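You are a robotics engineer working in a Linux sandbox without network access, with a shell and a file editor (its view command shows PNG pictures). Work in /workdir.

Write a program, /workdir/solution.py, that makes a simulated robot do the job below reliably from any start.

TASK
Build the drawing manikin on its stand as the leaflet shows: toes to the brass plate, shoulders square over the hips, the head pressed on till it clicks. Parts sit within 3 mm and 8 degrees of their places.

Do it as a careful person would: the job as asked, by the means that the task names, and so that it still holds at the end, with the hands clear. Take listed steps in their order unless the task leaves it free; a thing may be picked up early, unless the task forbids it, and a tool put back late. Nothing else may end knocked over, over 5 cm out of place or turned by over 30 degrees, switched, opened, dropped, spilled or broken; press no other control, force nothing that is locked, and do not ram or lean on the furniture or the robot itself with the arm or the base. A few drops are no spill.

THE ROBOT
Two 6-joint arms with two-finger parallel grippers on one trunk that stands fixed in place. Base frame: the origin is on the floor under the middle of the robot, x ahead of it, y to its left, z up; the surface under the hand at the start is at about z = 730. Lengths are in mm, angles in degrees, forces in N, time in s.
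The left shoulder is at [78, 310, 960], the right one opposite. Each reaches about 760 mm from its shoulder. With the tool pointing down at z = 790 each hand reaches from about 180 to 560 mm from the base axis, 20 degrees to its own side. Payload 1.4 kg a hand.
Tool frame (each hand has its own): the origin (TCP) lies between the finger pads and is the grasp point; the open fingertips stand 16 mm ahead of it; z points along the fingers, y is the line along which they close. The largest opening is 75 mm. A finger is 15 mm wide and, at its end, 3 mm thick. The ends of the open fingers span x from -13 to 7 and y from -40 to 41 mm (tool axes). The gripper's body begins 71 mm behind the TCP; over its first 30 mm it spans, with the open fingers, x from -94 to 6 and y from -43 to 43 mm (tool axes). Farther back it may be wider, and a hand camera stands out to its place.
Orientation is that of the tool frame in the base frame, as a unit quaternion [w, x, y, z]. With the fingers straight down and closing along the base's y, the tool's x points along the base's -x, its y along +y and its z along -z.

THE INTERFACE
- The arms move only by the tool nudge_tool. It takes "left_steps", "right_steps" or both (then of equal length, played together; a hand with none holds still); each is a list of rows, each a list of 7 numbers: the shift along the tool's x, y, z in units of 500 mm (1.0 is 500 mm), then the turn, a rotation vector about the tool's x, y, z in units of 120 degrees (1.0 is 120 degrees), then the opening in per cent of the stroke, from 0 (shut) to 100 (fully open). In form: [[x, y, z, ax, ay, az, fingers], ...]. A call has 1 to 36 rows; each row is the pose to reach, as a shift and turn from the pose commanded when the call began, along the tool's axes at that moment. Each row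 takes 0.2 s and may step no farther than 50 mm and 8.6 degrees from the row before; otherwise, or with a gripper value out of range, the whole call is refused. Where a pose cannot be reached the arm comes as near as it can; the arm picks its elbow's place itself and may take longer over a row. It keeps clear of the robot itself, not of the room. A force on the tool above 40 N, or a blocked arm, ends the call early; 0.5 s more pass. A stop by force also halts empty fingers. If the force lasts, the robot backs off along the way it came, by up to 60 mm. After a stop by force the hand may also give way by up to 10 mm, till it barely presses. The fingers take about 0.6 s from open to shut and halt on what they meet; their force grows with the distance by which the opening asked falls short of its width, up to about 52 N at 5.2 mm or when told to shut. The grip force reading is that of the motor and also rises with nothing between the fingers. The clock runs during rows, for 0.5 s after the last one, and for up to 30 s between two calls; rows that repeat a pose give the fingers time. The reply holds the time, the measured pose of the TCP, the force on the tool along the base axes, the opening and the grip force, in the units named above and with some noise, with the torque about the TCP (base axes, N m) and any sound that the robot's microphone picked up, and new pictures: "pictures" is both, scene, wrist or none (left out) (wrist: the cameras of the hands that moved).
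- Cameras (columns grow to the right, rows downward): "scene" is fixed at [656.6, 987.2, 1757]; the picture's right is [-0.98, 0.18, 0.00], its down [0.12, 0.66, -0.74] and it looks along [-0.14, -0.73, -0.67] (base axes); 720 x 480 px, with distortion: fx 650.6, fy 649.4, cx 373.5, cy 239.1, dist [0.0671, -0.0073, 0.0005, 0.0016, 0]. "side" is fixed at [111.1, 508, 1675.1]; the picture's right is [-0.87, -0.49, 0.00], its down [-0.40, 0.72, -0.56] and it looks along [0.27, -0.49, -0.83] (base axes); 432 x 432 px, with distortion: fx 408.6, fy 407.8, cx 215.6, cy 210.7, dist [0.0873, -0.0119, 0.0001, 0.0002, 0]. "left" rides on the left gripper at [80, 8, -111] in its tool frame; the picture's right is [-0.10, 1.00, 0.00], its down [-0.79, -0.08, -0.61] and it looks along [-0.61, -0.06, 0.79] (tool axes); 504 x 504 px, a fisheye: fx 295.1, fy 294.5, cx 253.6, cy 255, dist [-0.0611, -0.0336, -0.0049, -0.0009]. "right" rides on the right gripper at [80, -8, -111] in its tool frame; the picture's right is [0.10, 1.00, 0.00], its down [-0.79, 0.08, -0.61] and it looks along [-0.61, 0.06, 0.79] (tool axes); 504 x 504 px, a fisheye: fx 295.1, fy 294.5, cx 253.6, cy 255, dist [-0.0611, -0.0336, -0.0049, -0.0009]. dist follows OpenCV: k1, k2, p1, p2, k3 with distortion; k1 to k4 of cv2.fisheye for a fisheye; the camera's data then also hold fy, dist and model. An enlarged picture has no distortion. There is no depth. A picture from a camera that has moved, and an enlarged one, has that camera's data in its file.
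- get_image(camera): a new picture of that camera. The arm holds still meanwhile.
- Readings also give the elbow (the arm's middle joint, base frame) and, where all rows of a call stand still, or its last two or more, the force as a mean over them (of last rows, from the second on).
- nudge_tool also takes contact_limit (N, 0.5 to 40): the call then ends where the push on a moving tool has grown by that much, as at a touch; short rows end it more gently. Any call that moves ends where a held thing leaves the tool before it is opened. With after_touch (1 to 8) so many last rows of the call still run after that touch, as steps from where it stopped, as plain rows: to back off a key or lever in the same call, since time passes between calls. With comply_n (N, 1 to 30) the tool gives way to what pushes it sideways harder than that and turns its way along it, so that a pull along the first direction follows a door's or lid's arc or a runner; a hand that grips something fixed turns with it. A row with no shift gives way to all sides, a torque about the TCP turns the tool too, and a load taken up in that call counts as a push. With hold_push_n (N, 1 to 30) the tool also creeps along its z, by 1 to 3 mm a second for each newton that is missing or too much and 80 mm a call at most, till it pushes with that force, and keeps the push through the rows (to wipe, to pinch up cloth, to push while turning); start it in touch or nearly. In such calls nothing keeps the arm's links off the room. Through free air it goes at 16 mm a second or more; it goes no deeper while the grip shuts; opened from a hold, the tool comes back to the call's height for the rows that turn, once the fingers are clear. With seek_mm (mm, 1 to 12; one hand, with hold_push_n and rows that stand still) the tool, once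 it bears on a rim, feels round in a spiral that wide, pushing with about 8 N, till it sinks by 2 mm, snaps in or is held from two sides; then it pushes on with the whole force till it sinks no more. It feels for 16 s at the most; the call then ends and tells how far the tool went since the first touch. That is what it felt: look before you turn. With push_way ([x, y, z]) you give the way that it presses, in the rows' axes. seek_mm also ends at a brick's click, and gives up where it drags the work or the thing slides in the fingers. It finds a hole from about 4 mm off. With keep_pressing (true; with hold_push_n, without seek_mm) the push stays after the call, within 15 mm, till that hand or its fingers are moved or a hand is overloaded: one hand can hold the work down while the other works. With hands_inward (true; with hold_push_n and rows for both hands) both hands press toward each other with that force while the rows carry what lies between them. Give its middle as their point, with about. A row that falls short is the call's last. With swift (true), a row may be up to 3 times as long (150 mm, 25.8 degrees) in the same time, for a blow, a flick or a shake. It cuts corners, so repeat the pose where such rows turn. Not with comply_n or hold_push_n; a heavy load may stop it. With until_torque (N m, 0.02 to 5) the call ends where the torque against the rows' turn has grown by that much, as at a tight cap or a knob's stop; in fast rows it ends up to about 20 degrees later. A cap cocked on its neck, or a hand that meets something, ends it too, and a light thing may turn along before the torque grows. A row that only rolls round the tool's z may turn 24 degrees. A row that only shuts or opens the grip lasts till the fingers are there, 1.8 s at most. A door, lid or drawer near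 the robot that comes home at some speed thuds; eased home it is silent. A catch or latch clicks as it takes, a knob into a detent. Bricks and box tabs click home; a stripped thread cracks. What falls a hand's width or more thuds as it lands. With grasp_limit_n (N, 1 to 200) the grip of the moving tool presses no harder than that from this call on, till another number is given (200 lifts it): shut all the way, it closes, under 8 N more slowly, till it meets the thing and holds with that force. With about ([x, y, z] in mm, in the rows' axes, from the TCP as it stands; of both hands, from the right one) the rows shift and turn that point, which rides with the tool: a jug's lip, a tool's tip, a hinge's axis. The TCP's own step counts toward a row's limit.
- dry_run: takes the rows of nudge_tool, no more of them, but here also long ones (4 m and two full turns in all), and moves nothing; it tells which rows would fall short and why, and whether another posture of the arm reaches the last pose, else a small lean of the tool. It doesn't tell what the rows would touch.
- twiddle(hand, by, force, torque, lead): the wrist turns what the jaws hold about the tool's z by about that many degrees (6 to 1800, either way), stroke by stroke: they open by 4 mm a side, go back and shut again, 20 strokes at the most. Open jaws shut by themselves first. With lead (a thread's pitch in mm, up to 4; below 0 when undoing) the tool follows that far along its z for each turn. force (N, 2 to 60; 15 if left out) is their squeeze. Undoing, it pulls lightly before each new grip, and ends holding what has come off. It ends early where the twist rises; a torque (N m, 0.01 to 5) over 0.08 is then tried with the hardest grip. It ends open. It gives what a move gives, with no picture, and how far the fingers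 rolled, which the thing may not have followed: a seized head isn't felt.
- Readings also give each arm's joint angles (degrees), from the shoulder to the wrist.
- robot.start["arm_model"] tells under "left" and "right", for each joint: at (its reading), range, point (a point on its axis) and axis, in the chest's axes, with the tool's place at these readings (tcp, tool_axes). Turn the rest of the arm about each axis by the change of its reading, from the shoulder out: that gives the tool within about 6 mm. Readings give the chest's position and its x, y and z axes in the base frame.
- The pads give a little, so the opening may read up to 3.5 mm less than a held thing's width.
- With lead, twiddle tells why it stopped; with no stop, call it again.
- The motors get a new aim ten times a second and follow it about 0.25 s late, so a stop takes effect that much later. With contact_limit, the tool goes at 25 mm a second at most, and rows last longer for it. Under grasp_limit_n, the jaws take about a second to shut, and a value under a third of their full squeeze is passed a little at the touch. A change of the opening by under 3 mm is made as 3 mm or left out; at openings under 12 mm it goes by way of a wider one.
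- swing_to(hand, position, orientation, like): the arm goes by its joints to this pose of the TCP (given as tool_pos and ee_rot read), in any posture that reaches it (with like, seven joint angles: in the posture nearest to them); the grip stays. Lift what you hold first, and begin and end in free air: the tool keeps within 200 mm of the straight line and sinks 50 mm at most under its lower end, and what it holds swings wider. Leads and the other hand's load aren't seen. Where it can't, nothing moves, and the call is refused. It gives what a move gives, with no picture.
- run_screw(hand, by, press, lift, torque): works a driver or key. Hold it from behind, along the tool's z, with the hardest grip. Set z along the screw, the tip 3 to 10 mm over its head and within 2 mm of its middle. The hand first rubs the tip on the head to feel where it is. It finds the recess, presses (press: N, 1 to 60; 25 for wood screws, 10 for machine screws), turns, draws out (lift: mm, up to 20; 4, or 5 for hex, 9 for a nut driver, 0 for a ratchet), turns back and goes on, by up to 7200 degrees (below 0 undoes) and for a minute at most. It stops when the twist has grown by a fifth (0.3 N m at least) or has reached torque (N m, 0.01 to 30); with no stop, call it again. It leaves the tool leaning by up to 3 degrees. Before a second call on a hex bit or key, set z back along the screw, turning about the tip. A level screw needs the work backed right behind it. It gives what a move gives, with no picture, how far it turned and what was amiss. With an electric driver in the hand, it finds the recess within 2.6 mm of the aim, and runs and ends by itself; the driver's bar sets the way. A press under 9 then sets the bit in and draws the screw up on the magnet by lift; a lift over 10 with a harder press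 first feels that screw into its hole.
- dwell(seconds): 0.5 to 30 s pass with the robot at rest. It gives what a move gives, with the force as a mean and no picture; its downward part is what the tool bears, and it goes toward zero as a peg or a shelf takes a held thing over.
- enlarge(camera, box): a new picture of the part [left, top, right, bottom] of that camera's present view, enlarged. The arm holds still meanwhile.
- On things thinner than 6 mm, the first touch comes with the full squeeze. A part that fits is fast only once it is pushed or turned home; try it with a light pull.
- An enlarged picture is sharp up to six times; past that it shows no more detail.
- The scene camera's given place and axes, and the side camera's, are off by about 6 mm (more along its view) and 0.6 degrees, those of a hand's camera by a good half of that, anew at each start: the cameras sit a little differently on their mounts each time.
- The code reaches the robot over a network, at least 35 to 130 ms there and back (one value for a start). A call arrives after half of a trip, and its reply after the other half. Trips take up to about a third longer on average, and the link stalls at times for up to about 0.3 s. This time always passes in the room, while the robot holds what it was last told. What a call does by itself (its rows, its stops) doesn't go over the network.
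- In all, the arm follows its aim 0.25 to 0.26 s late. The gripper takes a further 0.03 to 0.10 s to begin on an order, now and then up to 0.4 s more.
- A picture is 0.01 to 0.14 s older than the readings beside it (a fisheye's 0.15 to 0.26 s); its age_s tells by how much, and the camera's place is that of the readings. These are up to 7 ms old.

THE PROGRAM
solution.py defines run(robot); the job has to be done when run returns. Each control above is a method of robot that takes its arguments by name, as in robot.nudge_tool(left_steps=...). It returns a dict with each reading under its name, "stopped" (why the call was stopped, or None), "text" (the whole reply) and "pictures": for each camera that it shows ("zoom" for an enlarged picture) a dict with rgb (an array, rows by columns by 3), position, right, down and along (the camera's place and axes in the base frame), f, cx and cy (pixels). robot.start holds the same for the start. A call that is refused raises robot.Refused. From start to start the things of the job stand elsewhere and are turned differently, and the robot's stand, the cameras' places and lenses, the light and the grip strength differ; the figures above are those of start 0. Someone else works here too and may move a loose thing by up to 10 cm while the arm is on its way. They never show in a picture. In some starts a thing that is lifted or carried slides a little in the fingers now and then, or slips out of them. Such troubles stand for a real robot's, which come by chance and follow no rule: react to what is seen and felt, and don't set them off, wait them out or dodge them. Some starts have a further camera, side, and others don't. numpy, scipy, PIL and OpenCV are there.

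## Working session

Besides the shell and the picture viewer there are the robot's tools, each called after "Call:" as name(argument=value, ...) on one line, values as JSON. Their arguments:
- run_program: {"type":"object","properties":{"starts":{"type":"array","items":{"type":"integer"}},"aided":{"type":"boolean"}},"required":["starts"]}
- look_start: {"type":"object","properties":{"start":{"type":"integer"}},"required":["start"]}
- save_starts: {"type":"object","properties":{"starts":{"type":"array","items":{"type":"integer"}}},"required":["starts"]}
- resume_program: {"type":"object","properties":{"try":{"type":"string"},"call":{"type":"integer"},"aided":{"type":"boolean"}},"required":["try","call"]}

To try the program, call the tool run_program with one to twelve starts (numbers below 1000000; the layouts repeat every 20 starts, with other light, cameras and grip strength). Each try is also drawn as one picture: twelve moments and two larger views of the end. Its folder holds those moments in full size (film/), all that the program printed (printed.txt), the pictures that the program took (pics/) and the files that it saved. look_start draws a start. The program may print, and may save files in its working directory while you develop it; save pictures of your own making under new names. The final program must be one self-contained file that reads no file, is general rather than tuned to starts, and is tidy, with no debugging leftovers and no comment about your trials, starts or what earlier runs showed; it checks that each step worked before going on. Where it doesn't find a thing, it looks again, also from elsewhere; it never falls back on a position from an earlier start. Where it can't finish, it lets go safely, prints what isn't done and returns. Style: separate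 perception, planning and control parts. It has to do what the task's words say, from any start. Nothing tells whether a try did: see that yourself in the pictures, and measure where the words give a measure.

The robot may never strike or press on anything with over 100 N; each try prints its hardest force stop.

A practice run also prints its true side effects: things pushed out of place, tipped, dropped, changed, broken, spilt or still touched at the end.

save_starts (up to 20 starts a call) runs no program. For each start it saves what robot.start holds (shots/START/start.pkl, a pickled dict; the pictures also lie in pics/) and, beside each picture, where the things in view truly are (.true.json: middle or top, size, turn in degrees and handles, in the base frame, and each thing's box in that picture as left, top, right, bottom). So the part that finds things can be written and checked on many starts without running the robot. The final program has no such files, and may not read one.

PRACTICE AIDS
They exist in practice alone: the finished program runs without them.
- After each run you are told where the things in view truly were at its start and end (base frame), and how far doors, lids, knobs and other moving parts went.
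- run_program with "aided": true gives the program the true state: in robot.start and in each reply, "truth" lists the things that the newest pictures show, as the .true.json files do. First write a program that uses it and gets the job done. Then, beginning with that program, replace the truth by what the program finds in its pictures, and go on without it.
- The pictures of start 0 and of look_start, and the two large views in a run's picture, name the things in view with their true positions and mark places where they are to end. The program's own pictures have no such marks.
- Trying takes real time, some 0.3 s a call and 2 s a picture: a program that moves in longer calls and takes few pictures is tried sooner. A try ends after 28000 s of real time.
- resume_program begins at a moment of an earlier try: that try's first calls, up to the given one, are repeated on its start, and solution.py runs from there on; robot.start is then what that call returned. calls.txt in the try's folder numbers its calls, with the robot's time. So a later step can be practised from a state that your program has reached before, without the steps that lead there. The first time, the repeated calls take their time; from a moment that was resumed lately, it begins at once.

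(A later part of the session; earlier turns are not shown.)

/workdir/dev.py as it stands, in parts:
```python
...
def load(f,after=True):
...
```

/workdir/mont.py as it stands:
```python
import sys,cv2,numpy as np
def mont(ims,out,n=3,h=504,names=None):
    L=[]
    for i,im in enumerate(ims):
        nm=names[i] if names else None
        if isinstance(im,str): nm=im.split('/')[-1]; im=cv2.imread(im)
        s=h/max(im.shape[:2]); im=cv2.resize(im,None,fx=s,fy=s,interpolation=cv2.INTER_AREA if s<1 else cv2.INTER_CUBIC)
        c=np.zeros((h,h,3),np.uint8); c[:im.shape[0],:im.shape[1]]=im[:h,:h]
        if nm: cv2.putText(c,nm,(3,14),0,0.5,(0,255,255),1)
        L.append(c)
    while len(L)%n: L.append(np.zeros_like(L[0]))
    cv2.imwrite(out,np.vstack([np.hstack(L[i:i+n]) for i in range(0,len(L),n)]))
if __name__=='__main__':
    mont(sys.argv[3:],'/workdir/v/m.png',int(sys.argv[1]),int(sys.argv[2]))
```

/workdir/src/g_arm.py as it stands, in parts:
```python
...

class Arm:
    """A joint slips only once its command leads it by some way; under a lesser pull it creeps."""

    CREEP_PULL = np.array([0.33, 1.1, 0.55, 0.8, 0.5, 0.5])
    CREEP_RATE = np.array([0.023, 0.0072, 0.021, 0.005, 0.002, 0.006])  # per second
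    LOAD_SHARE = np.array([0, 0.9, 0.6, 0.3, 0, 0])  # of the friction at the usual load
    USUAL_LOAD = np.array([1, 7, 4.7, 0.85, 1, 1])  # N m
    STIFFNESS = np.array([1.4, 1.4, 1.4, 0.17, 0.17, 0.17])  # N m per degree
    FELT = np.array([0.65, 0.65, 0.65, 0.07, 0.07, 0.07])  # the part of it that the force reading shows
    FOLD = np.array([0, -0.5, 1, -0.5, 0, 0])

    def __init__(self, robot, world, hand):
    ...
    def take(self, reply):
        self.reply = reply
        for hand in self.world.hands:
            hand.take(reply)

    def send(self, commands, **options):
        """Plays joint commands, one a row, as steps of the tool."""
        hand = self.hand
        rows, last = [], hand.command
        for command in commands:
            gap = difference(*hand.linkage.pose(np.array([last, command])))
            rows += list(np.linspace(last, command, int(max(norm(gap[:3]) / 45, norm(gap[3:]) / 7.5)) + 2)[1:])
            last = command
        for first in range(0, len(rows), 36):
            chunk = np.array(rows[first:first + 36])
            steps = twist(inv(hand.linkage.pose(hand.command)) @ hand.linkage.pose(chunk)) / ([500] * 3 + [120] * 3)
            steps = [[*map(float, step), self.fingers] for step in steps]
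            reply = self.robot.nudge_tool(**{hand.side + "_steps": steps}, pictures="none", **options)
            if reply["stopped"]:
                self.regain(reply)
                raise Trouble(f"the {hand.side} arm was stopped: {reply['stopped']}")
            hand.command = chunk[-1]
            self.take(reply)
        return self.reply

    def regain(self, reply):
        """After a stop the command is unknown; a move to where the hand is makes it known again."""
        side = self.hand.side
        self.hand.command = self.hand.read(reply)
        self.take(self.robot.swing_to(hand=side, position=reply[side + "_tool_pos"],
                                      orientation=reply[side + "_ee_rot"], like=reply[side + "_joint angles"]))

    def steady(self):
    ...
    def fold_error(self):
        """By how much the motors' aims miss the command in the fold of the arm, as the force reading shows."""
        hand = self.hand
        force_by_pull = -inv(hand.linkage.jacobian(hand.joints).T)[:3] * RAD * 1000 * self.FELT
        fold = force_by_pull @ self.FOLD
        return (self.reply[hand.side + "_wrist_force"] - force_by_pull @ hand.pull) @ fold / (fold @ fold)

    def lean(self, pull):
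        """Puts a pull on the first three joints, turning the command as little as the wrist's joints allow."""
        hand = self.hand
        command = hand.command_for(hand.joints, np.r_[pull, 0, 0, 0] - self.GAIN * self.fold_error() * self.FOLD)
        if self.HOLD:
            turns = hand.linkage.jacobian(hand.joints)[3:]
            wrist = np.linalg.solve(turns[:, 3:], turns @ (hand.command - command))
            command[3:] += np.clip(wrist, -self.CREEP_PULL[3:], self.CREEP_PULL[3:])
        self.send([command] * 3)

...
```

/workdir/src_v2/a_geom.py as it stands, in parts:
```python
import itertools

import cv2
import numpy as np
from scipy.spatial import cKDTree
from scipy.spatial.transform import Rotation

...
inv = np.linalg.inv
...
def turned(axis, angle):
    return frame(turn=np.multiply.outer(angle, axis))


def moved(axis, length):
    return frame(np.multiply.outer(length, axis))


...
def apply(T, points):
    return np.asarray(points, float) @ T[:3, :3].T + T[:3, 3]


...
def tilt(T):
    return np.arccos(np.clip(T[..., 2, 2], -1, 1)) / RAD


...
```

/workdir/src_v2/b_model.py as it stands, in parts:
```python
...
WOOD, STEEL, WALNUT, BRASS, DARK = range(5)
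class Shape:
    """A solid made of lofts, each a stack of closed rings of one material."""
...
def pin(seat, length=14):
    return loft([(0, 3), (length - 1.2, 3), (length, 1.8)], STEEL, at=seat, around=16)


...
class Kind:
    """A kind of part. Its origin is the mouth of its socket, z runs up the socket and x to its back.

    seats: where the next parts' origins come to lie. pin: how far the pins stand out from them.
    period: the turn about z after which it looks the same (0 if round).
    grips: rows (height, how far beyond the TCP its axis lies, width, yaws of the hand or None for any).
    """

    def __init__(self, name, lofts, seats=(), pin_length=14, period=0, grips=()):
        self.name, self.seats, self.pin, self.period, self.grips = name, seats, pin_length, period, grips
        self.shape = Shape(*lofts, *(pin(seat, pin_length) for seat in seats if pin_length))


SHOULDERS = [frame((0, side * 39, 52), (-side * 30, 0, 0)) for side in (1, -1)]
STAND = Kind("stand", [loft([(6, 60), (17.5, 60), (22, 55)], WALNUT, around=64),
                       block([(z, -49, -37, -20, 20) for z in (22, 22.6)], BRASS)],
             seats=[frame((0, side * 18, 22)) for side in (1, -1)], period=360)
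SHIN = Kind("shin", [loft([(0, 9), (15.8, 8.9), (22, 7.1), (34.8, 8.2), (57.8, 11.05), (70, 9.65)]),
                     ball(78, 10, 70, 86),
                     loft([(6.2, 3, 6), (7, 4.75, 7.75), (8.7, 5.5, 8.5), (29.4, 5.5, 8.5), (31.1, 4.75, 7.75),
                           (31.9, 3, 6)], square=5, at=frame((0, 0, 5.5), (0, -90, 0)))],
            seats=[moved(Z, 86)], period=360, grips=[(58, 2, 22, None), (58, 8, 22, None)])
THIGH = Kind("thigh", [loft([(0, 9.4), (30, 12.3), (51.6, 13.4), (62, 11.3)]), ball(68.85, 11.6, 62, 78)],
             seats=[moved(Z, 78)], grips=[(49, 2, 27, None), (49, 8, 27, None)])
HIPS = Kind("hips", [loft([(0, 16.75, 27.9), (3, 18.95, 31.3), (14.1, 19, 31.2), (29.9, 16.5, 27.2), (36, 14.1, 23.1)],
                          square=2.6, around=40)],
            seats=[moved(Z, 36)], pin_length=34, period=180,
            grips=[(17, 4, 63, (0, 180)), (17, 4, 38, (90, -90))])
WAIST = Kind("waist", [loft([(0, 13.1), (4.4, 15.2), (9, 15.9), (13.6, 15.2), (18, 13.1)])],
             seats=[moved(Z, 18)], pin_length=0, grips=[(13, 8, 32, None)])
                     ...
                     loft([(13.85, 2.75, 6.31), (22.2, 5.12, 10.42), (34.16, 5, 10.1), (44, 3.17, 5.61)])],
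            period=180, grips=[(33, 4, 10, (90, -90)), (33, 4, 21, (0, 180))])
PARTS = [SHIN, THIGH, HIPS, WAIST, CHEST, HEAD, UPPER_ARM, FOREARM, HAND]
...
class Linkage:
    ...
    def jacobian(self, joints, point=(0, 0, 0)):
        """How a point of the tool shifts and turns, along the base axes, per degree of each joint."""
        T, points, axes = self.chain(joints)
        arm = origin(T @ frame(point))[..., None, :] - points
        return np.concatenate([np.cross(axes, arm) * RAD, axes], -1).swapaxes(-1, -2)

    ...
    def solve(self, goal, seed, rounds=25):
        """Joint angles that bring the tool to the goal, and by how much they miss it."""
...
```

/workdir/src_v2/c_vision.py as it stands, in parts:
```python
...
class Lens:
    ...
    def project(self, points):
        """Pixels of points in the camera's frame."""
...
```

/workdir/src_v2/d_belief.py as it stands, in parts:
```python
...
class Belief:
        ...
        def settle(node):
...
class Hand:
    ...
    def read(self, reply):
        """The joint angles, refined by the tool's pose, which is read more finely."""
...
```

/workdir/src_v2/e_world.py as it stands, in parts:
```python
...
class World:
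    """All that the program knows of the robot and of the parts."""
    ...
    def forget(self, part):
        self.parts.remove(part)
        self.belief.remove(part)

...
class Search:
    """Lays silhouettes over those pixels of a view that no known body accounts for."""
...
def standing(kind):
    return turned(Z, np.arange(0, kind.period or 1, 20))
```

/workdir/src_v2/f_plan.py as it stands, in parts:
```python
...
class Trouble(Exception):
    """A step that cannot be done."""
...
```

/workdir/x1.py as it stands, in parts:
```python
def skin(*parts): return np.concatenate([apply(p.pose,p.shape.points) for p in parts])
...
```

```bash
cd /workdir && for s in 16 17 8; do echo "== $s"; grep -v "fit " runs/020_start$s/log.txt | awk '/===== chest/{f=1} f{print} /===== head/{exit}' | cut -c1-230 | head -42; done
```

```text
== 16
  fill t=2048.3 c=590 ===== chest real 1348 cpu 79 None
  creep t=2070.6 c=600 [ 0.67  2.94 -2.99]
  creep t=2098.0 c=606 [2.14 2.79 2.43]
  creep t=2125.8 c=612 [-0.04  0.59 -0.11]
  take_hold t=2129.5 c=614 right width 28.6 32 38.1
  pick t=2131.9 c=616 (45, 57) off [ 0.81 -0.47 -0.66] inhand [-0.72  0.37  0.23  0.5   0.34  0.  ] m 0.95 ([374.0, -129.0, 804.0], -180.0, 1)
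  fetch t=2131.9 c=616
  bring t=2142.4 c=619 (30, 56) 0.9 [36. 26. 55. 39. 94.  4.] watch (-58, 50)
  measure_at t=2143.2 c=622 head [ 3.34 -1.64 35.82 -3.02  1.59  0.  ] gap 21.8 m 0.99 lean [-0.  -0.3  0.8] own [-0.6 -1.5  1.4 -2.3  1.6  0. ] ([524.0, 20.0, 1114.0], 166.0, 3)
  measure_at t=2148.0 c=627 head [-0.44  0.36 16.99 -0.35  0.23  0.  ] gap 3.0 m 0.99 lean [ 0.  -0.2  0.8] own [-0.3 -1.3  1.5 -2.4  1.7  0. ] ([520.0, 21.0, 1093.0], 166.0, 0)
  creep t=2195.4 c=635 [ 0.   -0.42 -0.4 ]
  measure_at t=2196.2 c=638 head [ 0.08  0.49 16.37 -0.35  0.15  0.  ] gap 2.4 m 0.99 lean [ 0.2 -0.   0.8] own [-0.1 -1.2  1.4 -2.2  1.5  0. ] ([520.0, 21.0, 1092.0], 166.0, 0)
  creep t=2271.5 c=652 [ 0.03 -0.56 -3.77]
  measure_at t=2272.3 c=655 head [-0.17  1.   14.68 -0.51  0.42  0.  ] gap 0.7 m 0.93 lean [ 0.3 -0.   0.8] own [-0.1 -1.2  1.4 -2.2  1.5  0. ] ([520.0, 22.0, 1091.0], 166.0, 1)
  creep t=2298.2 c=660 [ 0.23  0.04 -0.1 ]
  measure_at t=2299.0 c=663 head [-0.07 -0.08 16.05 -0.38  0.52  0.  ] gap 2.0 m 0.99 lean [ 0.2 -0.   0.8] own [-0.2 -1.1  1.6 -2.1  1.6  0. ] ([520.0, 21.0, 1092.0], 166.0, 1)
  creep t=2339.1 c=670 [-0.12 -0.33 -0.52]
  measure_at t=2339.9 c=673 head [-0.24  0.11 11.53 -0.48  0.58  0.  ] gap -2.5 m 0.99 lean [0.5 0.1 0.8] own [-0.1 -1.1  1.6 -2.   1.4  0. ] ([520.0, 21.0, 1087.0], 166.0, 1)
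  engage t=2339.9 c=673
  press t=2341.9 c=674 [-0.  0. -4.] [4.0, 2.4, 6.5] [0.0, 0.04, 0.01] [ 523.66   10.76 1060.74] [-0.15  0.6   1.95  3.99 -0.39 -0.23]
  press t=2343.5 c=675 [-0.01  0.   -8.  ] [2.8, 2.0, 11.6] [-0.03, 0.03, -0.02] [ 523.43   11.25 1058.62] [-0.14  2.26  3.57  8.3  -0.35 -0.28]
  press t=2345.1 c=676 [ -0.01   0.   -11.  ] [1.4, 2.2, 12.4] [-0.01, -0.01, -0.04] [ 522.36   10.22 1056.2 ] [-0.09  3.72  4.07 11.75 -0.33 -0.27]
   STOPPED 2347.2 stopped in row 5 (right hand): the arm was blocked; the commanded pose is now the measured one 28.6 ['heard: snap']
  !press Trouble the right arm was stopped: stopped in row 5 (right hand): the arm was blocked; the commanded pose is now the measured one
  !mount Trouble the right arm was stopped: stopped in row 5 (right hand): the arm was blocked; the commanded pose is now the measured one
  recover t=2354.9 c=681
  bring t=2362.2 c=684 (45, 59) 0.5 [32. 23. 62. 35. 77. -5.] watch (-43, 50)
  measure_at t=2363.0 c=687 head [-2.02 -2.35 24.7  -1.76  2.43  0.  ] gap 10.7 m 0.99 lean [-0.1  0.4  0.9] own [-0.1 -0.2 -0.  -0.9  0.5  0. ] ([517.0, 19.0, 1101.0], 180.0, 2)
  measure_at t=2366.1 c=691 head [-1.69 -4.87 14.48  0.38  0.93  0.  ] gap 0.5 m 0.99 lean [0.6 2.5 1. ] own [-0.5 -0.6  0.  -1.3  1.1  0. ] ([518.0, 20.0, 1092.0], 179.0, 0)
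  measure_at t=2368.7 c=695 head [-0.23 -7.34 17.39  0.55  3.56  0.  ] gap 3.4 m 1.0 lean [-2.4  3.8  1. ] own [-0.2 -0.3  0.  -1.3  1.   0. ] ([516.0, 18.0, 1095.0], 179.0, 1)
  measure_at t=2371.7 c=699 head [-1.28 -4.95 13.51  1.08  0.78  0.  ] gap -0.5 m 0.99 lean [-1.4  7.   1. ] own [-0.7 -0.8  0.  -1.5  1.3  0. ] ([515.0, 25.0, 1092.0], 178.0, 3)
  measure_at t=2374.5 c=703 head [ 0.64 -6.3  13.58  0.65  3.75  0.  ] gap -0.4 m 0.99 lean [-4.8  7.2  1. ] own [-0.4 -0.5  0.  -1.6  1.3  0. ] ([513.0, 24.0, 1092.0], 178.0, 3)
  measure_at t=2378.9 c=709 head [ 2.7  -7.89 17.45  0.27  6.06  0.  ] gap 3.5 m 0.99 lean [-8.   7.9  0.7] own [ 0.5  0.4  0.1 -1.4  1.   0. ] ([511.0, 22.0, 1095.0], 178.0, 3)
  measure_at t=2382.2 c=713 head [ 0.65 -0.39 15.65 -0.36  1.84  0.  ] gap 1.7 m 0.97 lean [-10.4   8.2   0.5] own [ 0.1  0.1  0.  -1.2  0.8  0. ] ([505.0, 31.0, 1092.0], 176.0, 7)
  creep t=2477.1 c=729 [ 0.17 -0.26  0.13]
  measure_at t=2477.8 c=732 head [ 1.09 -0.59 15.76 -0.49  2.66  0.  ] gap 1.8 m 0.98 lean [-11.7   8.4   0.3] own [-0.4 -0.5  0.  -1.   0.7  0. ] ([505.0, 31.0, 1092.0], 176.0, 7)
  !engage Trouble the manikin is pushed aside
  !mount Trouble the manikin is pushed aside
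  recover t=2484.8 c=735
  bring t=2491.4 c=738 (31, 60) 0.6 [37. 22. 64. 32. 94.  5.] watch (-57, 50)
  measure_at t=2492.3 c=741 head [14.83 -9.62 28.71  2.89  7.85  0.  ] gap 14.7 m 0.98 lean [-11.4   8.2   0.4] own [ 0.3  0.3 -0.1  0.5 -0.4  0. ] ([518.0, 21.0, 1107.0], 165.0, 1)
  !engage Trouble the manikin is pushed aside
== 17
  fill t=2324.5 c=683 ===== chest real 1532 cpu 85 None
  creep t=2393.0 c=701 [-0.55 -1.11 -2.55]
  creep t=2460.2 c=713 [-0.53  0.36 -0.53]
  take_hold t=2464.0 c=715 right width 28.6 32 38.9
  pick t=2466.4 c=717 (45, 57) off [-2.69 -0.52 -0.4 ] inhand [ 0.6  -0.12 -0.72 -0.09 -2.42  0.  ] m 0.83 ([372.0, -129.0, 806.0], -180.0, 1)
  fetch t=2466.4 c=717
  bring t=2477.3 c=720 (31, 55) 2.0 [34. 31. 47. 46. 91.  4.] watch (-59, 50)
  measure_at t=2479.0 c=724 head [ 1.17 -1.22 32.47 -0.2   2.93  0.  ] gap 18.5 m 0.99 lean [ 0.5 -0.1  0.9] own [-1.   0.1  0.8  0.4  2.5  0. ] ([522.0, 20.0, 1108.0], 164.0, 3)
  measure_at t=2482.8 c=728 head [ 2.46 -0.8  19.12 -0.1  -0.4   0.  ] gap 5.1 m 0.99 lean [0.6 0.1 0.9] own [-0.7  0.2  0.7  0.5  2.3  0. ] ([522.0, 20.0, 1095.0], 165.0, 0)
  creep t=2536.9 c=737 [-0.79 -0.69 -6.  ]
  measure_at t=2537.7 c=740 head [ 0.76  1.11 22.27  0.02 -0.61  0.  ] gap 8.3 m 0.99 lean [0.7 0.1 0.9] own [-0.6  0.2  0.8  0.6  2.2  0. ] ([521.0, 22.0, 1098.0], 165.0, 0)
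  creep t=2579.3 c=748 [-1.43 -0.65 -9.98]
  measure_at t=2580.1 c=751 head [ 1.21  0.59 25.79  0.2  -0.92  0.  ] gap 11.8 m 0.99 lean [0.8 0.2 1. ] own [-0.6  0.2  0.8  0.6  2.1  0. ] ([521.0, 21.0, 1102.0], 165.0, 1)
  measure_at t=2582.8 c=755 head [ 0.45  0.16 16.8  -0.26  0.05  0.  ] gap 2.8 m 0.98 lean [0.9 0.3 1. ] own [-0.5  0.3  0.8  0.7  2.   0. ] ([521.0, 21.0, 1093.0], 165.0, 0)
  creep t=2742.5 c=780 [ 0.29 -0.2  -1.67]
  measure_at t=2743.3 c=783 head [-0.13  0.24 12.55 -0.6   0.58  0.  ] gap -1.5 m 0.99 lean [0.9 0.3 1. ] own [-0.3  0.4  0.9  0.7  1.8  0. ] ([520.0, 22.0, 1088.0], 166.0, 1)
  engage t=2743.3 c=783
  press t=2745.3 c=784 [-0.01 -0.   -4.  ] [5.5, 3.1, 7.7] [-0.05, 0.07, 0.04] [ 520.09   15.01 1064.79] [0.06 0.4  2.64 3.24 0.16 0.2 ]
  press t=2746.9 c=785 [-0.01 -0.   -8.  ] [3.8, 2.6, 10.1] [-0.03, 0.02, 0.02] [ 519.73   15.07 1060.28] [0.1  1.68 4.33 7.   0.12 0.21]
  press t=2748.5 c=786 [ -0.02  -0.   -11.  ] [2.7, 2.7, 15.2] [-0.06, 0.01, 0.04] [ 518.98   14.52 1058.19] [ 0.06  3.6   4.22 11.03  0.03  0.21]
   STOPPED 2750.6 stopped in row 5 (right hand): the arm was blocked; the commanded pose is now the measured one 28.6 ['heard: snap']
  !press Trouble the right arm was stopped: stopped in row 5 (right hand): the arm was blocked; the commanded pose is now the measured one
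  !mount Trouble the right arm was stopped: stopped in row 5 (right hand): the arm was blocked; the commanded pose is now the measured one
  recover t=2759.3 c=791
  bring t=2767.6 c=794 (30, 57) 1.3 [35. 28. 54. 42. 92.  3.] watch (-60, 50)
  measure_at t=2768.4 c=797 head [ 1.25 -7.2  24.02 -0.76  1.93  0.  ] gap 10.0 m 0.98 lean [-0.3  2.1  1. ] own [-0.4 -0.3 -0.  -0.5  0.6  0. ] ([518.0, 18.0, 1101.0], 165.0, 2)
  measure_at t=2771.6 c=801 head [-0.76 -1.33 13.62 -0.08  1.97  0.  ] gap -0.4 m 0.99 lean [-1.3  2.   1. ] own [ 0.3  0.2 -0.  -0.3  0.4  0. ] ([516.0, 21.0, 1091.0], 165.0, 1)
  measure_at t=2774.4 c=805 head [-1.01 -2.31 14.42 -0.96  2.45  0.  ] gap 0.4 m 0.99 lean [-1.4  1.8  1. ] own [ 1.3  0.9 -0.1  0.1 -0.1  0. ] ([515.0, 21.0, 1092.0], 165.0, 2)
  measure_at t=2777.2 c=809 head [-0.15 -2.6  14.4  -1.24  3.94  0.  ] gap 0.4 m 0.97 lean [-3.2  1.3  1. ] own [ 1.9  1.3 -0.1  0.6 -0.7  0. ] ([514.0, 20.0, 1092.0], 165.0, 3)
  measure_at t=2780.0 c=813 head [ 2.1  -1.09 14.57 -2.45  5.42  0.  ] gap 0.6 m 0.98 lean [-5.9 -0.2  1. ] own [ 2.5  1.6 -0.1  0.7 -1.1  0. ] ([513.0, 19.0, 1092.0], 165.0, 3)
  measure_at t=2782.7 c=817 head [ 3.   -0.4  15.06 -3.21  6.32  0.  ] gap 1.1 m 0.97 lean [-7.2 -1.3  0.9] own [ 2.3  1.5 -0.1  0.8 -1.3  0. ] ([512.0, 18.0, 1093.0], 165.0, 4)
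  measure_at t=2786.9 c=821 head [-0.37 -1.13 12.58 -0.61  1.83  0.  ] gap -1.4 m 0.95 lean [-8.6 -2.   0.9] own [ 2.   1.4 -0.1  1.1 -1.5  0. ] ([506.0, 16.0, 1090.0], 160.0, 2)
  engage t=2786.9 c=821
  press t=2788.9 c=822 [-0.01 -0.   -4.  ] [-5.9, -3.9, -1.7] [0.1, -0.1, -0.1] [ 511.18   10.58 1060.52] [-0.35  2.67 -1.47  4.42 -1.45 -1.  ]
  press t=2790.5 c=823 [-0.01 -0.   -8.  ] [2.1, 1.4, 9.6] [0.03, 0.05, -0.06] [ 513.81    9.03 1055.54] [-0.05  3.24  2.13  6.96 -1.46 -0.57]
  press t=2792.2 c=824 [ -0.02  -0.   -11.  ] [1.9, 0.2, 14.4] [0.06, 0.06, -0.05] [ 516.39    8.54 1053.47] [ 0.12  4.07  3.97  9.85 -1.65 -0.47]
  press t=2793.8 c=825 [ -0.02  -0.   -13.  ] [1.6, 0.6, 14.9] [0.09, 0.01, -0.01] [ 516.08    8.43 1051.84] [ 0.04  4.74  4.91 11.6  -1.73 -0.46]
   STOPPED 2795.9 stopped in row 5 (right hand): the arm was blocked; the commanded pose is now the measured one 28.6 []
  !press Trouble the right arm was stopped: stopped in row 5 (right hand): the arm was blocked; the commanded pose is now the measured one
  !mount Trouble the right arm was stopped: stopped in row 5 (right hand): the arm was blocked; the commanded pose is now the measured one
  recover t=2804.4 c=830
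  bring t=2813.3 c=833 (29, 55) 1.8 [35. 29. 50. 45. 94.  3.] watch (-60, 50)
== 8
  fill t=2012.7 c=612 ===== chest real 1416 cpu 91 None
  creep t=2088.5 c=630 [-0.22 -0.19  0.03]
  take_hold t=2093.1 c=632 left width 28.9 32 36.2
  pick t=2095.5 c=634 (-75, 50) off [-0.02 -0.19 -0.56] inhand [-0.66 -0.5   0.12 -0.79  1.52  0.  ] m 0.99 ([374.0, -129.0, 803.0], 180.0, 2)
  fetch t=2095.5 c=634
  bring t=2108.9 c=637 (-29, 50) 4.3 [33. 34. 38. 59. 93. -3.] watch (58, 49)
  measure_at t=2109.7 c=640 head [-1.95 -3.32 34.02 -0.44  0.63  0.  ] gap 20.0 m 0.96 lean [0.4 0.  0.9] own [-1.   0.3  0.1 -1.   0.1  0. ] ([518.0, 18.0, 1110.0], -135.0, 1)
  measure_at t=2113.3 c=644 head [ 0.77  2.39 16.56  0.77  0.22  0.  ] gap 2.6 m 0.95 lean [ 0.4 -0.2  0.9] own [-0.8  0.3  0.2 -0.9 -0.   0. ] ([521.0, 23.0, 1093.0], -134.0, 1)
  creep t=2147.9 c=651 [-0.18  0.12  0.47]
  measure_at t=2148.7 c=654 head [ 0.18 -0.64 15.36  0.78  0.15  0.  ] gap 1.4 m 0.94 lean [ 0.4 -0.1  0.9] own [-0.7  0.2  0.1 -1.  -0.1  0. ] ([520.0, 20.0, 1091.0], -135.0, 1)
  creep t=2178.3 c=660 [-0.05 -0.19  0.36]
  measure_at t=2179.1 c=663 head [ 0.05  0.23 15.57  0.79  0.13  0.  ] gap 1.6 m 0.93 lean [ 0.5 -0.2  1. ] own [-0.7  0.2  0.1 -1.  -0.3  0. ] ([520.0, 21.0, 1091.0], -135.0, 1)
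  creep t=2256.8 c=676 [-0.49  0.23 -0.3 ]
  measure_at t=2257.6 c=679 head [-0.1  -0.18 11.18  1.1  -0.06  0.  ] gap -2.8 m 0.93 lean [ 1.1 -0.2  1. ] own [-0.5  0.2  0.2 -1.  -0.5  0. ] ([521.0, 21.0, 1087.0], -135.0, 1)
  engage t=2257.6 c=679
  press t=2259.6 c=680 [-0.01  0.   -4.  ] [6.6, -5.5, 8.9] [0.03, 0.03, 0.04] [ 527.71   20.08 1058.87] [-0.14  0.42  1.84  3.52 -0.85 -0.07]
  press t=2261.2 c=681 [-0.02  0.   -8.  ] [4.5, -3.9, 12.3] [0.02, 0.06, 0.04] [ 527.15   19.78 1057.74] [-0.16  2.37  2.95  7.39 -0.9  -0.02]
  press t=2262.8 c=682 [ -0.03   0.01 -11.  ] [2.3, -1.6, 12.9] [-0.01, -0.08, 0.08] [ 525.91   20.95 1055.94] [-0.09  3.69  3.47 10.04 -0.91  0.08]
   TEXT 2264.4 heard: snap
  press t=2264.4 c=683 [ -0.03   0.01 -13.  ] [2.5, -2.1, 15.2] [-0.02, -0.05, 0.02] [ 524.39   21.47 1052.03] [-0.12  4.3   4.13 11.39 -0.85  0.13]
  press t=2266.0 c=684 [0. 0. 0.] [-2.6, 1.7, -2.6] [-0.03, -0.01, 0.04] [ 522.01   22.38 1086.06] [ 0.05 -0.11  0.15  0.49 -0.12 -0.07]
  measure_at t=2266.8 c=687 head [-0.05 -0.09  0.01  0.43 -0.43  0.  ] gap -14.0 m 0.96 lean [ 1.5 -0.8  1. ] own [-0.2  0.   0.1 -1.  -0.6  0. ] ([521.0, 20.0, 1076.0], -135.0, 0)
  measure_at t=2268.8 c=690 head [-0.08 -0.15  0.06  0.24 -0.23  0.  ] gap -13.9 m 0.96 lean [ 0.9 -0.3  1. ] own [-0.1 -0.2  0.1  0.2 -0.2  0. ] ([520.0, 21.0, 1076.0], -135.0, 0)
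  let_go t=2268.8 c=690 IDEAL head [('hips', [0.6, -0.1, 0.2, 0.3, -0.4, 0.1]), ('chest', [0.8, -0.6, 1.0, -0.2, 0.1, 0.0]), ('head', [0.8, -0.5, 1.0, 0.0, -0.1, 0.0])]
  mount t=2268.8 c=690
  fill t=2279.4 c=693 ===== head real 1689 cpu 101 None
```

```bash
cd /workdir && for s in 9 11 12 15; do echo "== $s"; grep -E "identify|fit" runs/020_start$s/log.txt | grep -B1 "identify.*shin:0.[5-9].*shin" | cut -c1-150 | head -8; done; grep -h -B1 -A1 "heard: snap" runs/0*/log.txt | grep -E "press|STOP" | cut -c1-200
```

```text
== 9
      fit 10 t=3.9 shin:0.91
  identify t=3.9 c=10 [582. 119. 785.] shin:0.71 shin:0.59 thigh:0.48 7
--
      fit 14 t=12.8 shin:0.96
  identify t=12.8 c=15 [552. -94. 787.] shin:0.86 shin:0.71 forearm:0.49 10
--
      fit 39 t=325.3 shin:0.97
  identify t=325.3 c=113 [551. 141. 787.] shin:0.86 shin:0.71 upper arm:0.51 15
== 11
      fit 6 t=3.8 shin:0.92
  identify t=3.8 c=9 [584. 102. 778.] shin:0.68 shin:0.47 thigh:0.43 3
--
      fit 11 t=11.1 shin:0.96
  identify t=11.1 c=16 [543. -92. 783.] shin:0.85 shin:0.71 forearm:0.49 7
--
      fit 38 t=305.6 shin:0.97
  identify t=305.6 c=114 [546. 145. 789.] shin:0.84 shin:0.72 upper arm:0.51 15
== 12
      fit 10 t=3.8 shin:0.91
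  identify t=3.8 c=9 [581. 113. 783.] shin:0.68 shin:0.59 thigh:0.47 7
--
      fit 41 t=371.8 shin:0.96
  identify t=371.8 c=125 [540. -95. 790.] shin:0.87 shin:0.73 forearm:0.47 15
== 15
      fit 8 t=3.8 shin:0.90
  identify t=3.8 c=10 [578. 137. 784.] shin:0.68 shin:0.58 thigh:0.46 5
--
      fit 13 t=12.8 shin:0.98
  identify t=12.8 c=17 [543. -97. 786.] shin:0.86 shin:0.73 forearm:0.47 9
--
      fit 39 t=345.0 shin:0.97
  identify t=345.0 c=124 [550. 134. 791.] shin:0.88 shin:0.73 upper arm:0.54 15
  press t=2618.9 c=703 [-0.29  0.13 -7.99] [3.1, -1.4, 9.5] [-0.03, 0.02, -0.03] [ 513.03   21.55 1083.04] [-0.08  2.94  2.12  7.1  -0.05  0.06]
  press t=2620.5 c=704 [ -0.43   0.2  -11.99] [1.3, -0.2, 12.4] [-0.02, 0.03, -0.02] [ 507.91   20.99 1076.45] [-0.14  4.41  2.84 11.1  -0.2   0.05]
  press t=2223.4 c=652 [ -0.01   0.   -11.  ] [2.0, 0.7, 11.9] [0.08, 0.02, 0.09] [ 526.05   18.81 1055.1 ] [ 0.04  3.65  4.18 11.33  0.1  -0.51]
  press t=2225.2 c=653 [ -0.02   0.   -13.  ] [3.4, 1.3, 15.5] [0.04, 0.02, 0.03] [ 525.16   18.35 1051.35] [ 0.01  4.57  4.36 13.61  0.05 -0.44]
  press t=1795.7 c=585 [-0.02  0.   -8.  ] [3.6, -2.4, 11.3] [0.03, 0.05, 0.07] [ 515.23   28.87 1059.32] [-0.14  2.39  2.84  6.97 -0.46 -0.03]
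  press t=1797.2 c=586 [ -0.03   0.   -11.  ] [0.2, -0.4, 8.9] [-0.01, -0.01, 0.02] [ 513.53   29.85 1053.62] [-0.07  3.77  2.67 10.01 -0.38 -0.08]
  press t=2405.0 c=694 [ -0.02  -0.01 -11.  ] [3.5, -2.9, 15.0] [0.09, 0.05, 0.07] [ 507.63   20.84 1058.55] [-0.38  3.48  3.79  9.61 -1.07 -0.1 ]
  press t=2406.6 c=695 [ -0.03  -0.01 -13.  ] [1.0, -1.3, 14.5] [-0.03, -0.02, 0.05] [ 506.56   21.1  1054.26] [-0.36  4.06  4.32 11.18 -0.96 -0.15]
  press t=2169.3 c=647 [ -0.02   0.01 -11.  ] [3.6, 1.6, 13.0] [-0.03, -0.03, 0.04] [ 522.77   15.08 1057.7 ] [ 0.1   3.87  3.82 11.42  0.28  0.2 ]
   STOPPED 2171.4 stopped in row 5 (right hand): the arm was blocked; the commanded pose is now the measured one 29.2 ['heard: snap']
  !press Trouble the right arm was stopped: stopped in row 5 (right hand): the arm was blocked; the commanded pose is now the measured one
  press t=1928.5 c=588 [-0.02 -0.   -8.  ] [4.2, -3.7, 11.6] [0.01, 0.13, -0.04] [ 521.89   21.46 1058.57] [0.14 2.2  3.21 7.14 0.35 0.31]
  press t=1930.1 c=589 [ -0.02  -0.01 -11.  ] [4.4, -3.0, 14.1] [0.01, 0.03, -0.02] [ 519.33   21.97 1053.54] [ 0.08  3.83  2.73 10.42  0.35  0.37]
  press t=2345.1 c=676 [ -0.01   0.   -11.  ] [1.4, 2.2, 12.4] [-0.01, -0.01, -0.04] [ 522.36   10.22 1056.2 ] [-0.09  3.72  4.07 11.75 -0.33 -0.27]
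   STOPPED 2347.2 stopped in row 5 (right hand): the arm was blocked; the commanded pose is now the measured one 28.6 ['heard: snap']
  !press Trouble the right arm was stopped: stopped in row 5 (right hand): the arm was blocked; the commanded pose is now the measured one
  press t=2748.5 c=786 [ -0.02  -0.   -11.  ] [2.7, 2.7, 15.2] [-0.06, 0.01, 0.04] [ 518.98   14.52 1058.19] [ 0.06  3.6   4.22 11.03  0.03  0.21]
   STOPPED 2750.6 stopped in row 5 (right hand): the arm was blocked; the commanded pose is now the measured one 28.6 ['heard: snap']
  !press Trouble the right arm was stopped: stopped in row 5 (right hand): the arm was blocked; the commanded pose is now the measured one
  press t=2266.2 c=677 [ -0.02  -0.   -11.  ] [3.9, 1.4, 13.7] [-0.05, 0.03, 0.06] [ 519.91    9.71 1055.1 ] [-0.06  3.62  4.03 11.32 -0.09  0.09]
  press t=2267.8 c=678 [ -0.02  -0.   -13.  ] [2.0, 1.4, 13.4] [-0.02, -0.06, 0.06] [ 519.09    9.07 1050.95] [-0.03  4.3   4.65 13.16 -0.12  0.17]
  press t=3335.0 c=883 [ -0.02  -0.01 -11.  ] [2.2, -1.6, 12.4] [0.03, -0.05, 0.01] [ 528.19   31.29 1054.75] [-0.08  2.93  4.78  9.24 -0.57  0.33]
  press t=3336.6 c=884 [ -0.02  -0.01 -13.  ] [4.0, -2.2, 15.6] [0.02, -0.06, 0.05] [ 526.44   31.76 1050.96] [-0.13  4.1   4.34 11.47 -0.59  0.38]
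  press t=2262.8 c=682 [ -0.03   0.01 -11.  ] [2.3, -1.6, 12.9] [-0.01, -0.08, 0.08] [ 525.91   20.95 1055.94] [-0.09  3.69  3.47 10.04 -0.91  0.08]
  press t=2264.4 c=683 [ -0.03   0.01 -13.  ] [2.5, -2.1, 15.2] [-0.02, -0.05, 0.02] [ 524.39   21.47 1052.03] [-0.12  4.3   4.13 11.39 -0.85  0.13]
  press t=2533.1 c=690 [-0.03 -0.   -8.  ] [5.0, -2.7, 12.0] [0.06, 0.09, 0.0] [ 520.59   26.53 1057.95] [-0.37  2.16  3.29  6.9  -0.79  0.06]
  press t=2534.7 c=691 [ -0.04  -0.   -11.  ] [2.7, -2.4, 12.3] [0.04, 0.0, -0.04] [ 518.4    27.48 1052.44] [-0.32  3.44  3.39  9.66 -0.65  0.05]
```

View /workdir/runs/020_start9/d/010.jpg

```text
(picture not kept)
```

```bash
cd /workdir && cat > t24.py <<'E'
exec(open('dev.py').read())
ims=[]
for f in ('runs/020_start9/d/010.pkl','runs/020_start11/d/006.pkl','runs/020_start15/d/008.pkl'):
    W,V,w=load(f,False); v=V[0]; p=w[0]; px=v.lens.project(apply(inv(v.camera.pose)@p.pose,p.shape.middle)); W.forget(p)
    S=Search(W,v)
    print(px,[ (round(S.settle(SHIN.shape,r,px,26)[0],2)) for r in standing(SHIN)])
    print(px,[ (round(S.settle(SHIN.shape,r,px,45)[0],2)) for r in standing(SHIN)])
    ims.append(np.hstack([v.rgb[:,:,::-1],np.dstack([S.signs[WOOD]*120+128]*3)]))
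cv2.imwrite('v/a.png',cv2.resize(np.vstack(ims),None,fx=.6,fy=.6))
E
OMP_NUM_THREADS=1 python3 t24.py
```

```text
[274.66 225.92] [0.78, 0.67, 0.64, 0.6, 0.61, 0.61, 0.63, 0.65, 0.7, 0.69, 0.64, 0.6, 0.6, 0.58, 0.58, 0.63, 0.62, 0.7]
[274.66 225.92] [0.78, 0.67, 0.64, 0.6, 0.61, 0.61, 0.63, 0.65, 0.7, 0.69, 0.64, 0.6, 0.6, 0.58, 0.58, 0.63, 0.62, 0.7]
[265.61 194.76] [0.72, 0.66, 0.62, 0.61, 0.6, 0.61, 0.62, 0.64, 0.68, 0.66, 0.62, 0.58, 0.57, 0.56, 0.55, 0.58, 0.64, 0.65]
[265.61 194.76] [0.72, 0.66, 0.62, 0.61, 0.6, 0.61, 0.62, 0.64, 0.68, 0.66, 0.62, 0.58, 0.57, 0.56, 0.55, 0.58, 0.64, 0.65]
[195.49 220.56] [0.8, 0.67, 0.62, 0.62, 0.61, 0.6, 0.62, 0.64, 0.69, 0.68, 0.63, 0.6, 0.6, 0.59, 0.61, 0.61, 0.65, 0.69]
[195.49 220.56] [0.8, 0.67, 0.62, 0.62, 0.61, 0.6, 0.62, 0.64, 0.69, 0.68, 0.63, 0.6, 0.6, 0.59, 0.61, 0.61, 0.65, 0.69][ WARN:0@0.989] global loadsave.cpp:1063 imwrite_ Unsupported depth image for selected encoder is fallbacked to CV_8U.
```

View /workdir/v/a.png

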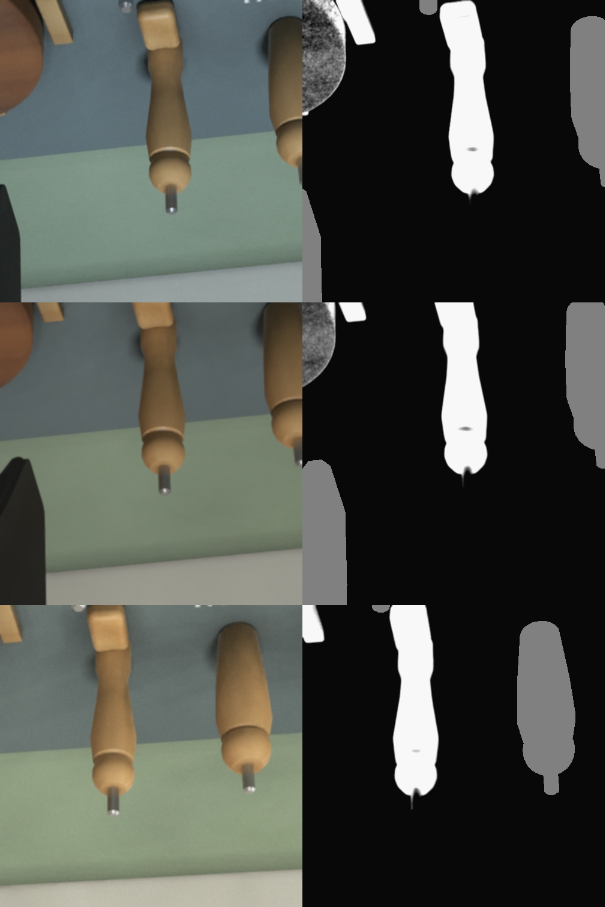

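View /workdir/start0/pics/000_scene.png

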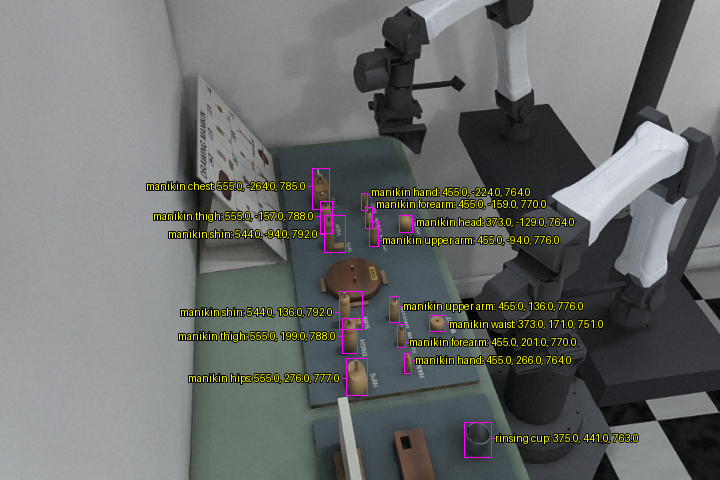

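```bash
cd /workdir && python3 - <<'E'
exec(open('dev.py').read())
st=pickle.load(open('shots/1/start.pkl','rb')); W=World(st)
for h in W.hands: print(h.linkage.low,h.linkage.high,h.home)
for s in range(0,20,3):
    st=pickle.load(open(f'shots/{s}/start.pkl','rb')); print(s,st['chest position'])
E
grep -h "left the tool" runs/0*/log.txt | grep STOPPED | cut -c1-150; grep -l "left the tool" runs/0*/log.txt; ls runs | wc -l
```

```text
[-148.  -88.    2.  -88.    2. -118.] [173. 118. 175.  88. 178. 118.] [  2.41 -15.72 111.26  54.48  91.22   2.1 ]
[-148.  -88.    2.  -88.    2. -118.] [173. 118. 175.  88. 178. 118.] [  2.47 -15.68 111.23  54.47  91.22   2.13]
0 [-0.1, -0.0, 959.9]
3 [-0.2, -0.0, 960.0]
6 [-0.1, 0.0, 960.0]
9 [0.1, -0.1, 959.8]
12 [-0.1, 0.0, 960.0]
15 [-0.1, -0.0, 960.0]
18 [-0.1, -0.0, 960.0]
   STOPPED 5255.8 stopped in row 30 (right hand): the held thing left the tool; the commanded pose is now the measured one 0.0 ['heard: thud']
   STOPPED 1262.3 stopped in row 8 (left hand): the held thing left the tool; the commanded pose is now the measured one 14.7 []
   STOPPED 5343.1 stopped in row 1 (left hand): the held thing left the tool; the commanded pose is now the measured one 0.0 ['heard: thud']
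runs/020_start11/log.txt
runs/020_start13/log.txt
runs/020_start18/log.txt
54
```

```bash
cd /workdir && rm -rf src_v3 && cp -r src src_v3 && OMP_NUM_THREADS=1 python3 t2.py > t2_before.txt; python3 - <<'E'
import re
def sub(f,a,b):
    s=open(f).read(); assert s.count(a)==1,(f,a,s.count(a)); open(f,'w').write(s.replace(a,b))
g='src/g_arm.py'
sub(g,"[0.33, 1.1, 0.55, 0.8, 0.5, 0.5]","[0.33, 1.1, 0.45, 0.8, 0.5, 0.5]")
sub(g,"""self.GAIN * self.fold_error() * self.FOLD)
        if self.HOLD:
            turns = hand.linkage.jacobian(hand.joints)[3:]
            wrist = np.linalg.solve(turns[:, 3:], turns @ (hand.command - command))
            command[3:] += np.clip(wrist, -self.CREEP_PULL[3:], self.CREEP_PULL[3:])
""","""0.8 * self.fold_error() * self.FOLD)
        turns = hand.linkage.jacobian(hand.joints)[3:]
        wrist = np.linalg.solve(turns[:, 3:], turns @ (hand.command - command))
        command[3:] += np.clip(wrist, -self.CREEP_PULL[3:], self.CREEP_PULL[3:])
""")
sub(g,'''class Arm:
    """A joint''','''class Stopped(Trouble):
    """The robot has ended a move early."""

    def __init__(self, side, reply):
        super().__init__(f"the {side} arm was stopped: {reply['stopped']}")
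        self.reply = reply


class Arm:
    """A joint''')
sub(g,'''            reply = self.robot.nudge_tool(**{hand.side + "_steps": steps}, pictures="none", **options)
            if reply["stopped"]:
                self.regain(reply)
                raise Trouble(f"the {hand.side} arm was stopped: {reply['stopped']}")
''','''            try:
                reply = self.robot.nudge_tool(**{hand.side + "_steps": steps}, pictures="none", **options)
            except self.robot.Refused as refusal:
                raise Trouble(f"a move of the {hand.side} arm was refused: {refusal}") from refusal
            if reply["stopped"]:
                self.regain(reply)
                raise Stopped(hand.side, reply)
''')
sub(g,'''        self.take(self.robot.swing_to(hand=side, position=reply[side + "_tool_pos"],
                                      orientation=reply[side + "_ee_rot"], like=reply[side + "_joint angles"]))
''','''        with contextlib.suppress(self.robot.Refused):
            reply = self.robot.swing_to(hand=side, position=reply[side + "_tool_pos"],
                                        orientation=reply[side + "_ee_rot"], like=reply[side + "_joint angles"])
        self.take(reply)
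''')
sub('src/a_geom.py',"import itertools\n","import contextlib\nimport itertools\n")
sub('src/a_geom.py',"from scipy.spatial import cKDTree\n","from scipy.ndimage import minimum_filter\nfrom scipy.spatial import cKDTree\n")
b='src/b_model.py'
sub(b,'''    grips: rows (height, how far beyond the TCP its axis lies, width, yaws of the hand or None for any).
    """

    def __init__(self, name, lofts, seats=(), pin_length=14, period=0, grips=()):
        self.name, self.seats, self.pin, self.period, self.grips = name, seats, pin_length, period, grips
        self.shape = Shape(*lofts, *(pin(seat, pin_length) for seat in seats if pin_length))
''','''    grips: rows (height, how far beyond the TCP its axis lies, width, yaws of the hand or None for any).
    squeeze: how hard it is held (N).
    """

    def __init__(self, name, lofts, seats=(), pin_length=14, period=0, grips=(), squeeze=40):
        self.name, self.seats, self.pin, self.period = name, seats, pin_length, period
        self.grips, self.squeeze = grips, squeeze
        self.shape = Shape(*lofts, *(pin(seat, pin_length) for seat in seats if pin_length))

    def standing(self, step):
        """Its upright poses on level ground, so many degrees apart."""
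        return turned(Z, np.arange(0, self.period or 1, step))

    def lying(self, step):
        """Its poses on level ground when it has fallen over: those in which its middle is lowest."""
        tips = turned(Y, np.arange(55, 126))
        poses = tips @ self.standing(5)[:, None]
        ground = (poses[..., 2, :3] @ self.shape.points.T).min(-1)
        height = poses[..., 2, :3] @ self.shape.skin.mean(0) - ground
        stable = height == minimum_filter(height, (19, 41), mode=("wrap", "nearest"))
        stable[:, [0, -1]] = False
        poses = moved(Z, -ground[stable]) @ poses[stable]
        return (turned(Z, np.arange(0, 360, step))[:, None] @ poses).reshape(-1, 4, 4)
''')
sub(b,"(33, 4, 21, (0, 180))])","(33, 4, 21, (0, 180))], squeeze=14)")
E
python3 - <<'E'
exec(open('/workdir/dev.py').read())
for k in PARTS:
    t=time.time(); L=k.lying(360); print(k.name,[(round(tilt(T)),round(np.degrees(np.arctan2(T[2,1],T[2,0]))),round(apply(T,(0,0,k.grips[0][0]))[2],1)) for T in L],round(time.time()-t,3))
E
cat t2_before.txt
```

```text
shin [(88, 90, np.float64(11.0)), (88, -90, np.float64(11.0))] 0.028
thigh [(87, 180, np.float64(13.2))] 0.0
hips [(99, 180, np.float64(18.3))] 0.002
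waist [(65, 180, np.float64(17.3))] 0.0
chest [(87, 180, np.float64(22.4))] 0.003
head [(83, 180, np.float64(15.9))] 0.0
upper arm [(93, 180, np.float64(8.8))] 0.0
forearm [(95, 180, np.float64(7.0))] 0.0
hand [(95, 180, np.float64(5.1))] 0.001
shin left pick (-15, 50) [-3.  1. 58.] 44.0 [-27.   7.  61.] 0.2 [ 19.  39. 110. -19.  93.   3.] 
     place (-15, 50) 44.0 [-27.   7.  61.] 0.5 [ 33.  37. 106. -11. 104.  12.] 4.6
     watch (75, 50) 290 cross 84 [ 18.  28. 100.  20.  50. -45.] 0.2
shin right pick (75, 42) [-2. -7. 63.] 44.0 [ -6. -23.  63.] 0.7 [ 15.  52.  75.  29.  54. -53.] 
     place (75, 42) 44.0 [ -6. -23.  63.] 0.5 [ 27.  48.  77.  24.  60. -40.] 9.4
     watch (-15, 50) 290 cross 88 [ 48.  21. 134. -20. 115.  23.] 0.1
thigh left pick (-15, 50) [-3.  1. 49.] 49.0 [-29.   8.  65.] 0.0 [ 11.  38. 115. -23.  87.  -3.] 
     place (-45, 50) 49.0 [-22.  22.  65.] 0.3 [ 26.  29.  99.   4.  76. -13.] 2.7
     watch (45, 50) 290 cross 90 [ 31.   8. 127.  -4.  80.  -9.] 0.1
thigh right pick (15, 50) [-3. -1. 49.] 49.0 [-29.  -8.  65.] 0.2 [ 16.  39. 112. -21.  91.   1.] 
     place (75, 50) 49.0 [ -8. -29.  65.] 0.8 [ 25.  40.  78.  24.  54. -37.] 6.2
     watch (-15, 50) 290 cross 90 [ 48.   7. 126.   2. 115.  23.] 0.1
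hips left pick (0, 50) [-4.  0. 18.] 75.0 [-46.   0.  98.] 5.2 [  3.  42. 118. -30.  93.   2.] 
     place (0, 50) 75.0 [-71.   0.  60.] 1.5 [ 38.  31.  84.  22. 118.  27.] 2.2
     watch (75, 50) 290 cross 78 [ 12.  20.  89.  43.  47. -51.] 0.1
waist left pick (-30, 50) [-6.  4. 17.] 44.0 [-28.  16.  70.] 7.0 [ 19.  26. 158. -54.  82.  -7.] 
     place (-60, 50) 54.0 [-24.  41.  40.] 0.7 [ 25.  28.  80.  28.  64. -25.] 6.0
     watch (30, 50) 290 cross 94 [ 40.  -2. 106.  27.  98.   7.] 0.1
chest right pick (0, 64) [-7.  0. 87.] 28.0 [-27.   0.  43.] 0.0 [  6.  31. 130. -45.  95.   3.] 
     place (0, 64) 28.0 [-27.   0.  43.] 1.6 [ 45.  28.  69.  28. 129.  24.] 3.2
     watch (-75, 50) 290 cross 76 [  6.  20.  75.  62.  44. -59.] 0.1
head left pick (-75, 50) [-2.  6. 32.] 54.0 [-12.  46.  40.] 1.1 [ 49.  45. 105. -17.  70. -17.] 
     place (-30, 50) 54.0 [-41.  24.  40.] 2.9 [32. 26. 60. 44. 91.  1.] 4.2
     watch (60, 50) 290 cross 91 [ 19.   9.  76.  53.  60. -29.] 0.1
upper arm left pick (-15, 50) [-4.  1. 33.] 41.0 [-26.   7.  58.] 0.3 [ 25.  30. 136. -36.  98.   6.] 
     place (-15, 50) 41.0 [-26.   7.  58.] 0.2 [19. 10. 96. 12. 77. 26.] 3.4
     watch (60, 50) 290 cross 82 [ 26.  11.  77.  47.  65. -23.] 0.1
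upper arm right pick (15, 50) [-4. -1. 33.] 41.0 [-26.  -7.  58.] 0.4 [ 31.  33. 131. -32. 102.  11.] 
     place (15, 50) 41.0 [-26.  -7.  58.] 0.3 [25. 13. 92. 13. 82. 29.] 3.3
     watch (-60, 62) 290 cross 82 [ 17.   1.  90.  36.  53. -24.] 0.1
forearm left pick (-15, 50) [-4.  1. 30.] 37.0 [-24.   7.  54.] 0.1 [ 14.  29. 142. -40.  89.  -1.] 
     place (0, 50) 37.0 [-25.   0.  54.] 0.2 [19. 11. 79. 34. 87. 35.] 1.6
     watch (75, 75) 235 cross 82 [ 22.  22.  58.  34.  40. -19.] 0.1
forearm right pick (30, 50) [-4. -2. 30.] 37.0 [-22. -13.  54.] 0.1 [ 16.  30. 138. -37.  80.  -9.] 
     place (15, 50) 37.0 [-24.  -7.  54.] 0.2 [22. 11. 83. 23. 79. 27.] 2.6
     watch (-60, 62) 235 cross 81 [ 26.  15.  65.  43.  61. -17.] 0.1
hand left pick (0, 50) [-4.  0. 34.] 43.0 [-28.   0.  60.] 0.0 [  7.  26. 144. -40.  95.   4.] 
     place (0, 50) 43.0 [-28.   0.  60.] 0.5 [16. 13. 68. 44. 84. 33.] 0.5
     watch (60, 62) 290 cross 68 [ 31.  18.  50.  54.  64. -15.] 0.1
hand right pick (0, 50) [-4.  0. 34.] 43.0 [-28.   0.  60.] 0.1 [ 15.  27. 142. -38. 101.  10.] 
     place (0, 50) 43.0 [-28.  -0.  60.] 1.1 [22. 16. 64. 44. 89. 36.] 0.8
     watch (-60, 62) 290 cross 68 [ 24.  13.  56.  55.  59. -19.] 0.1
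```

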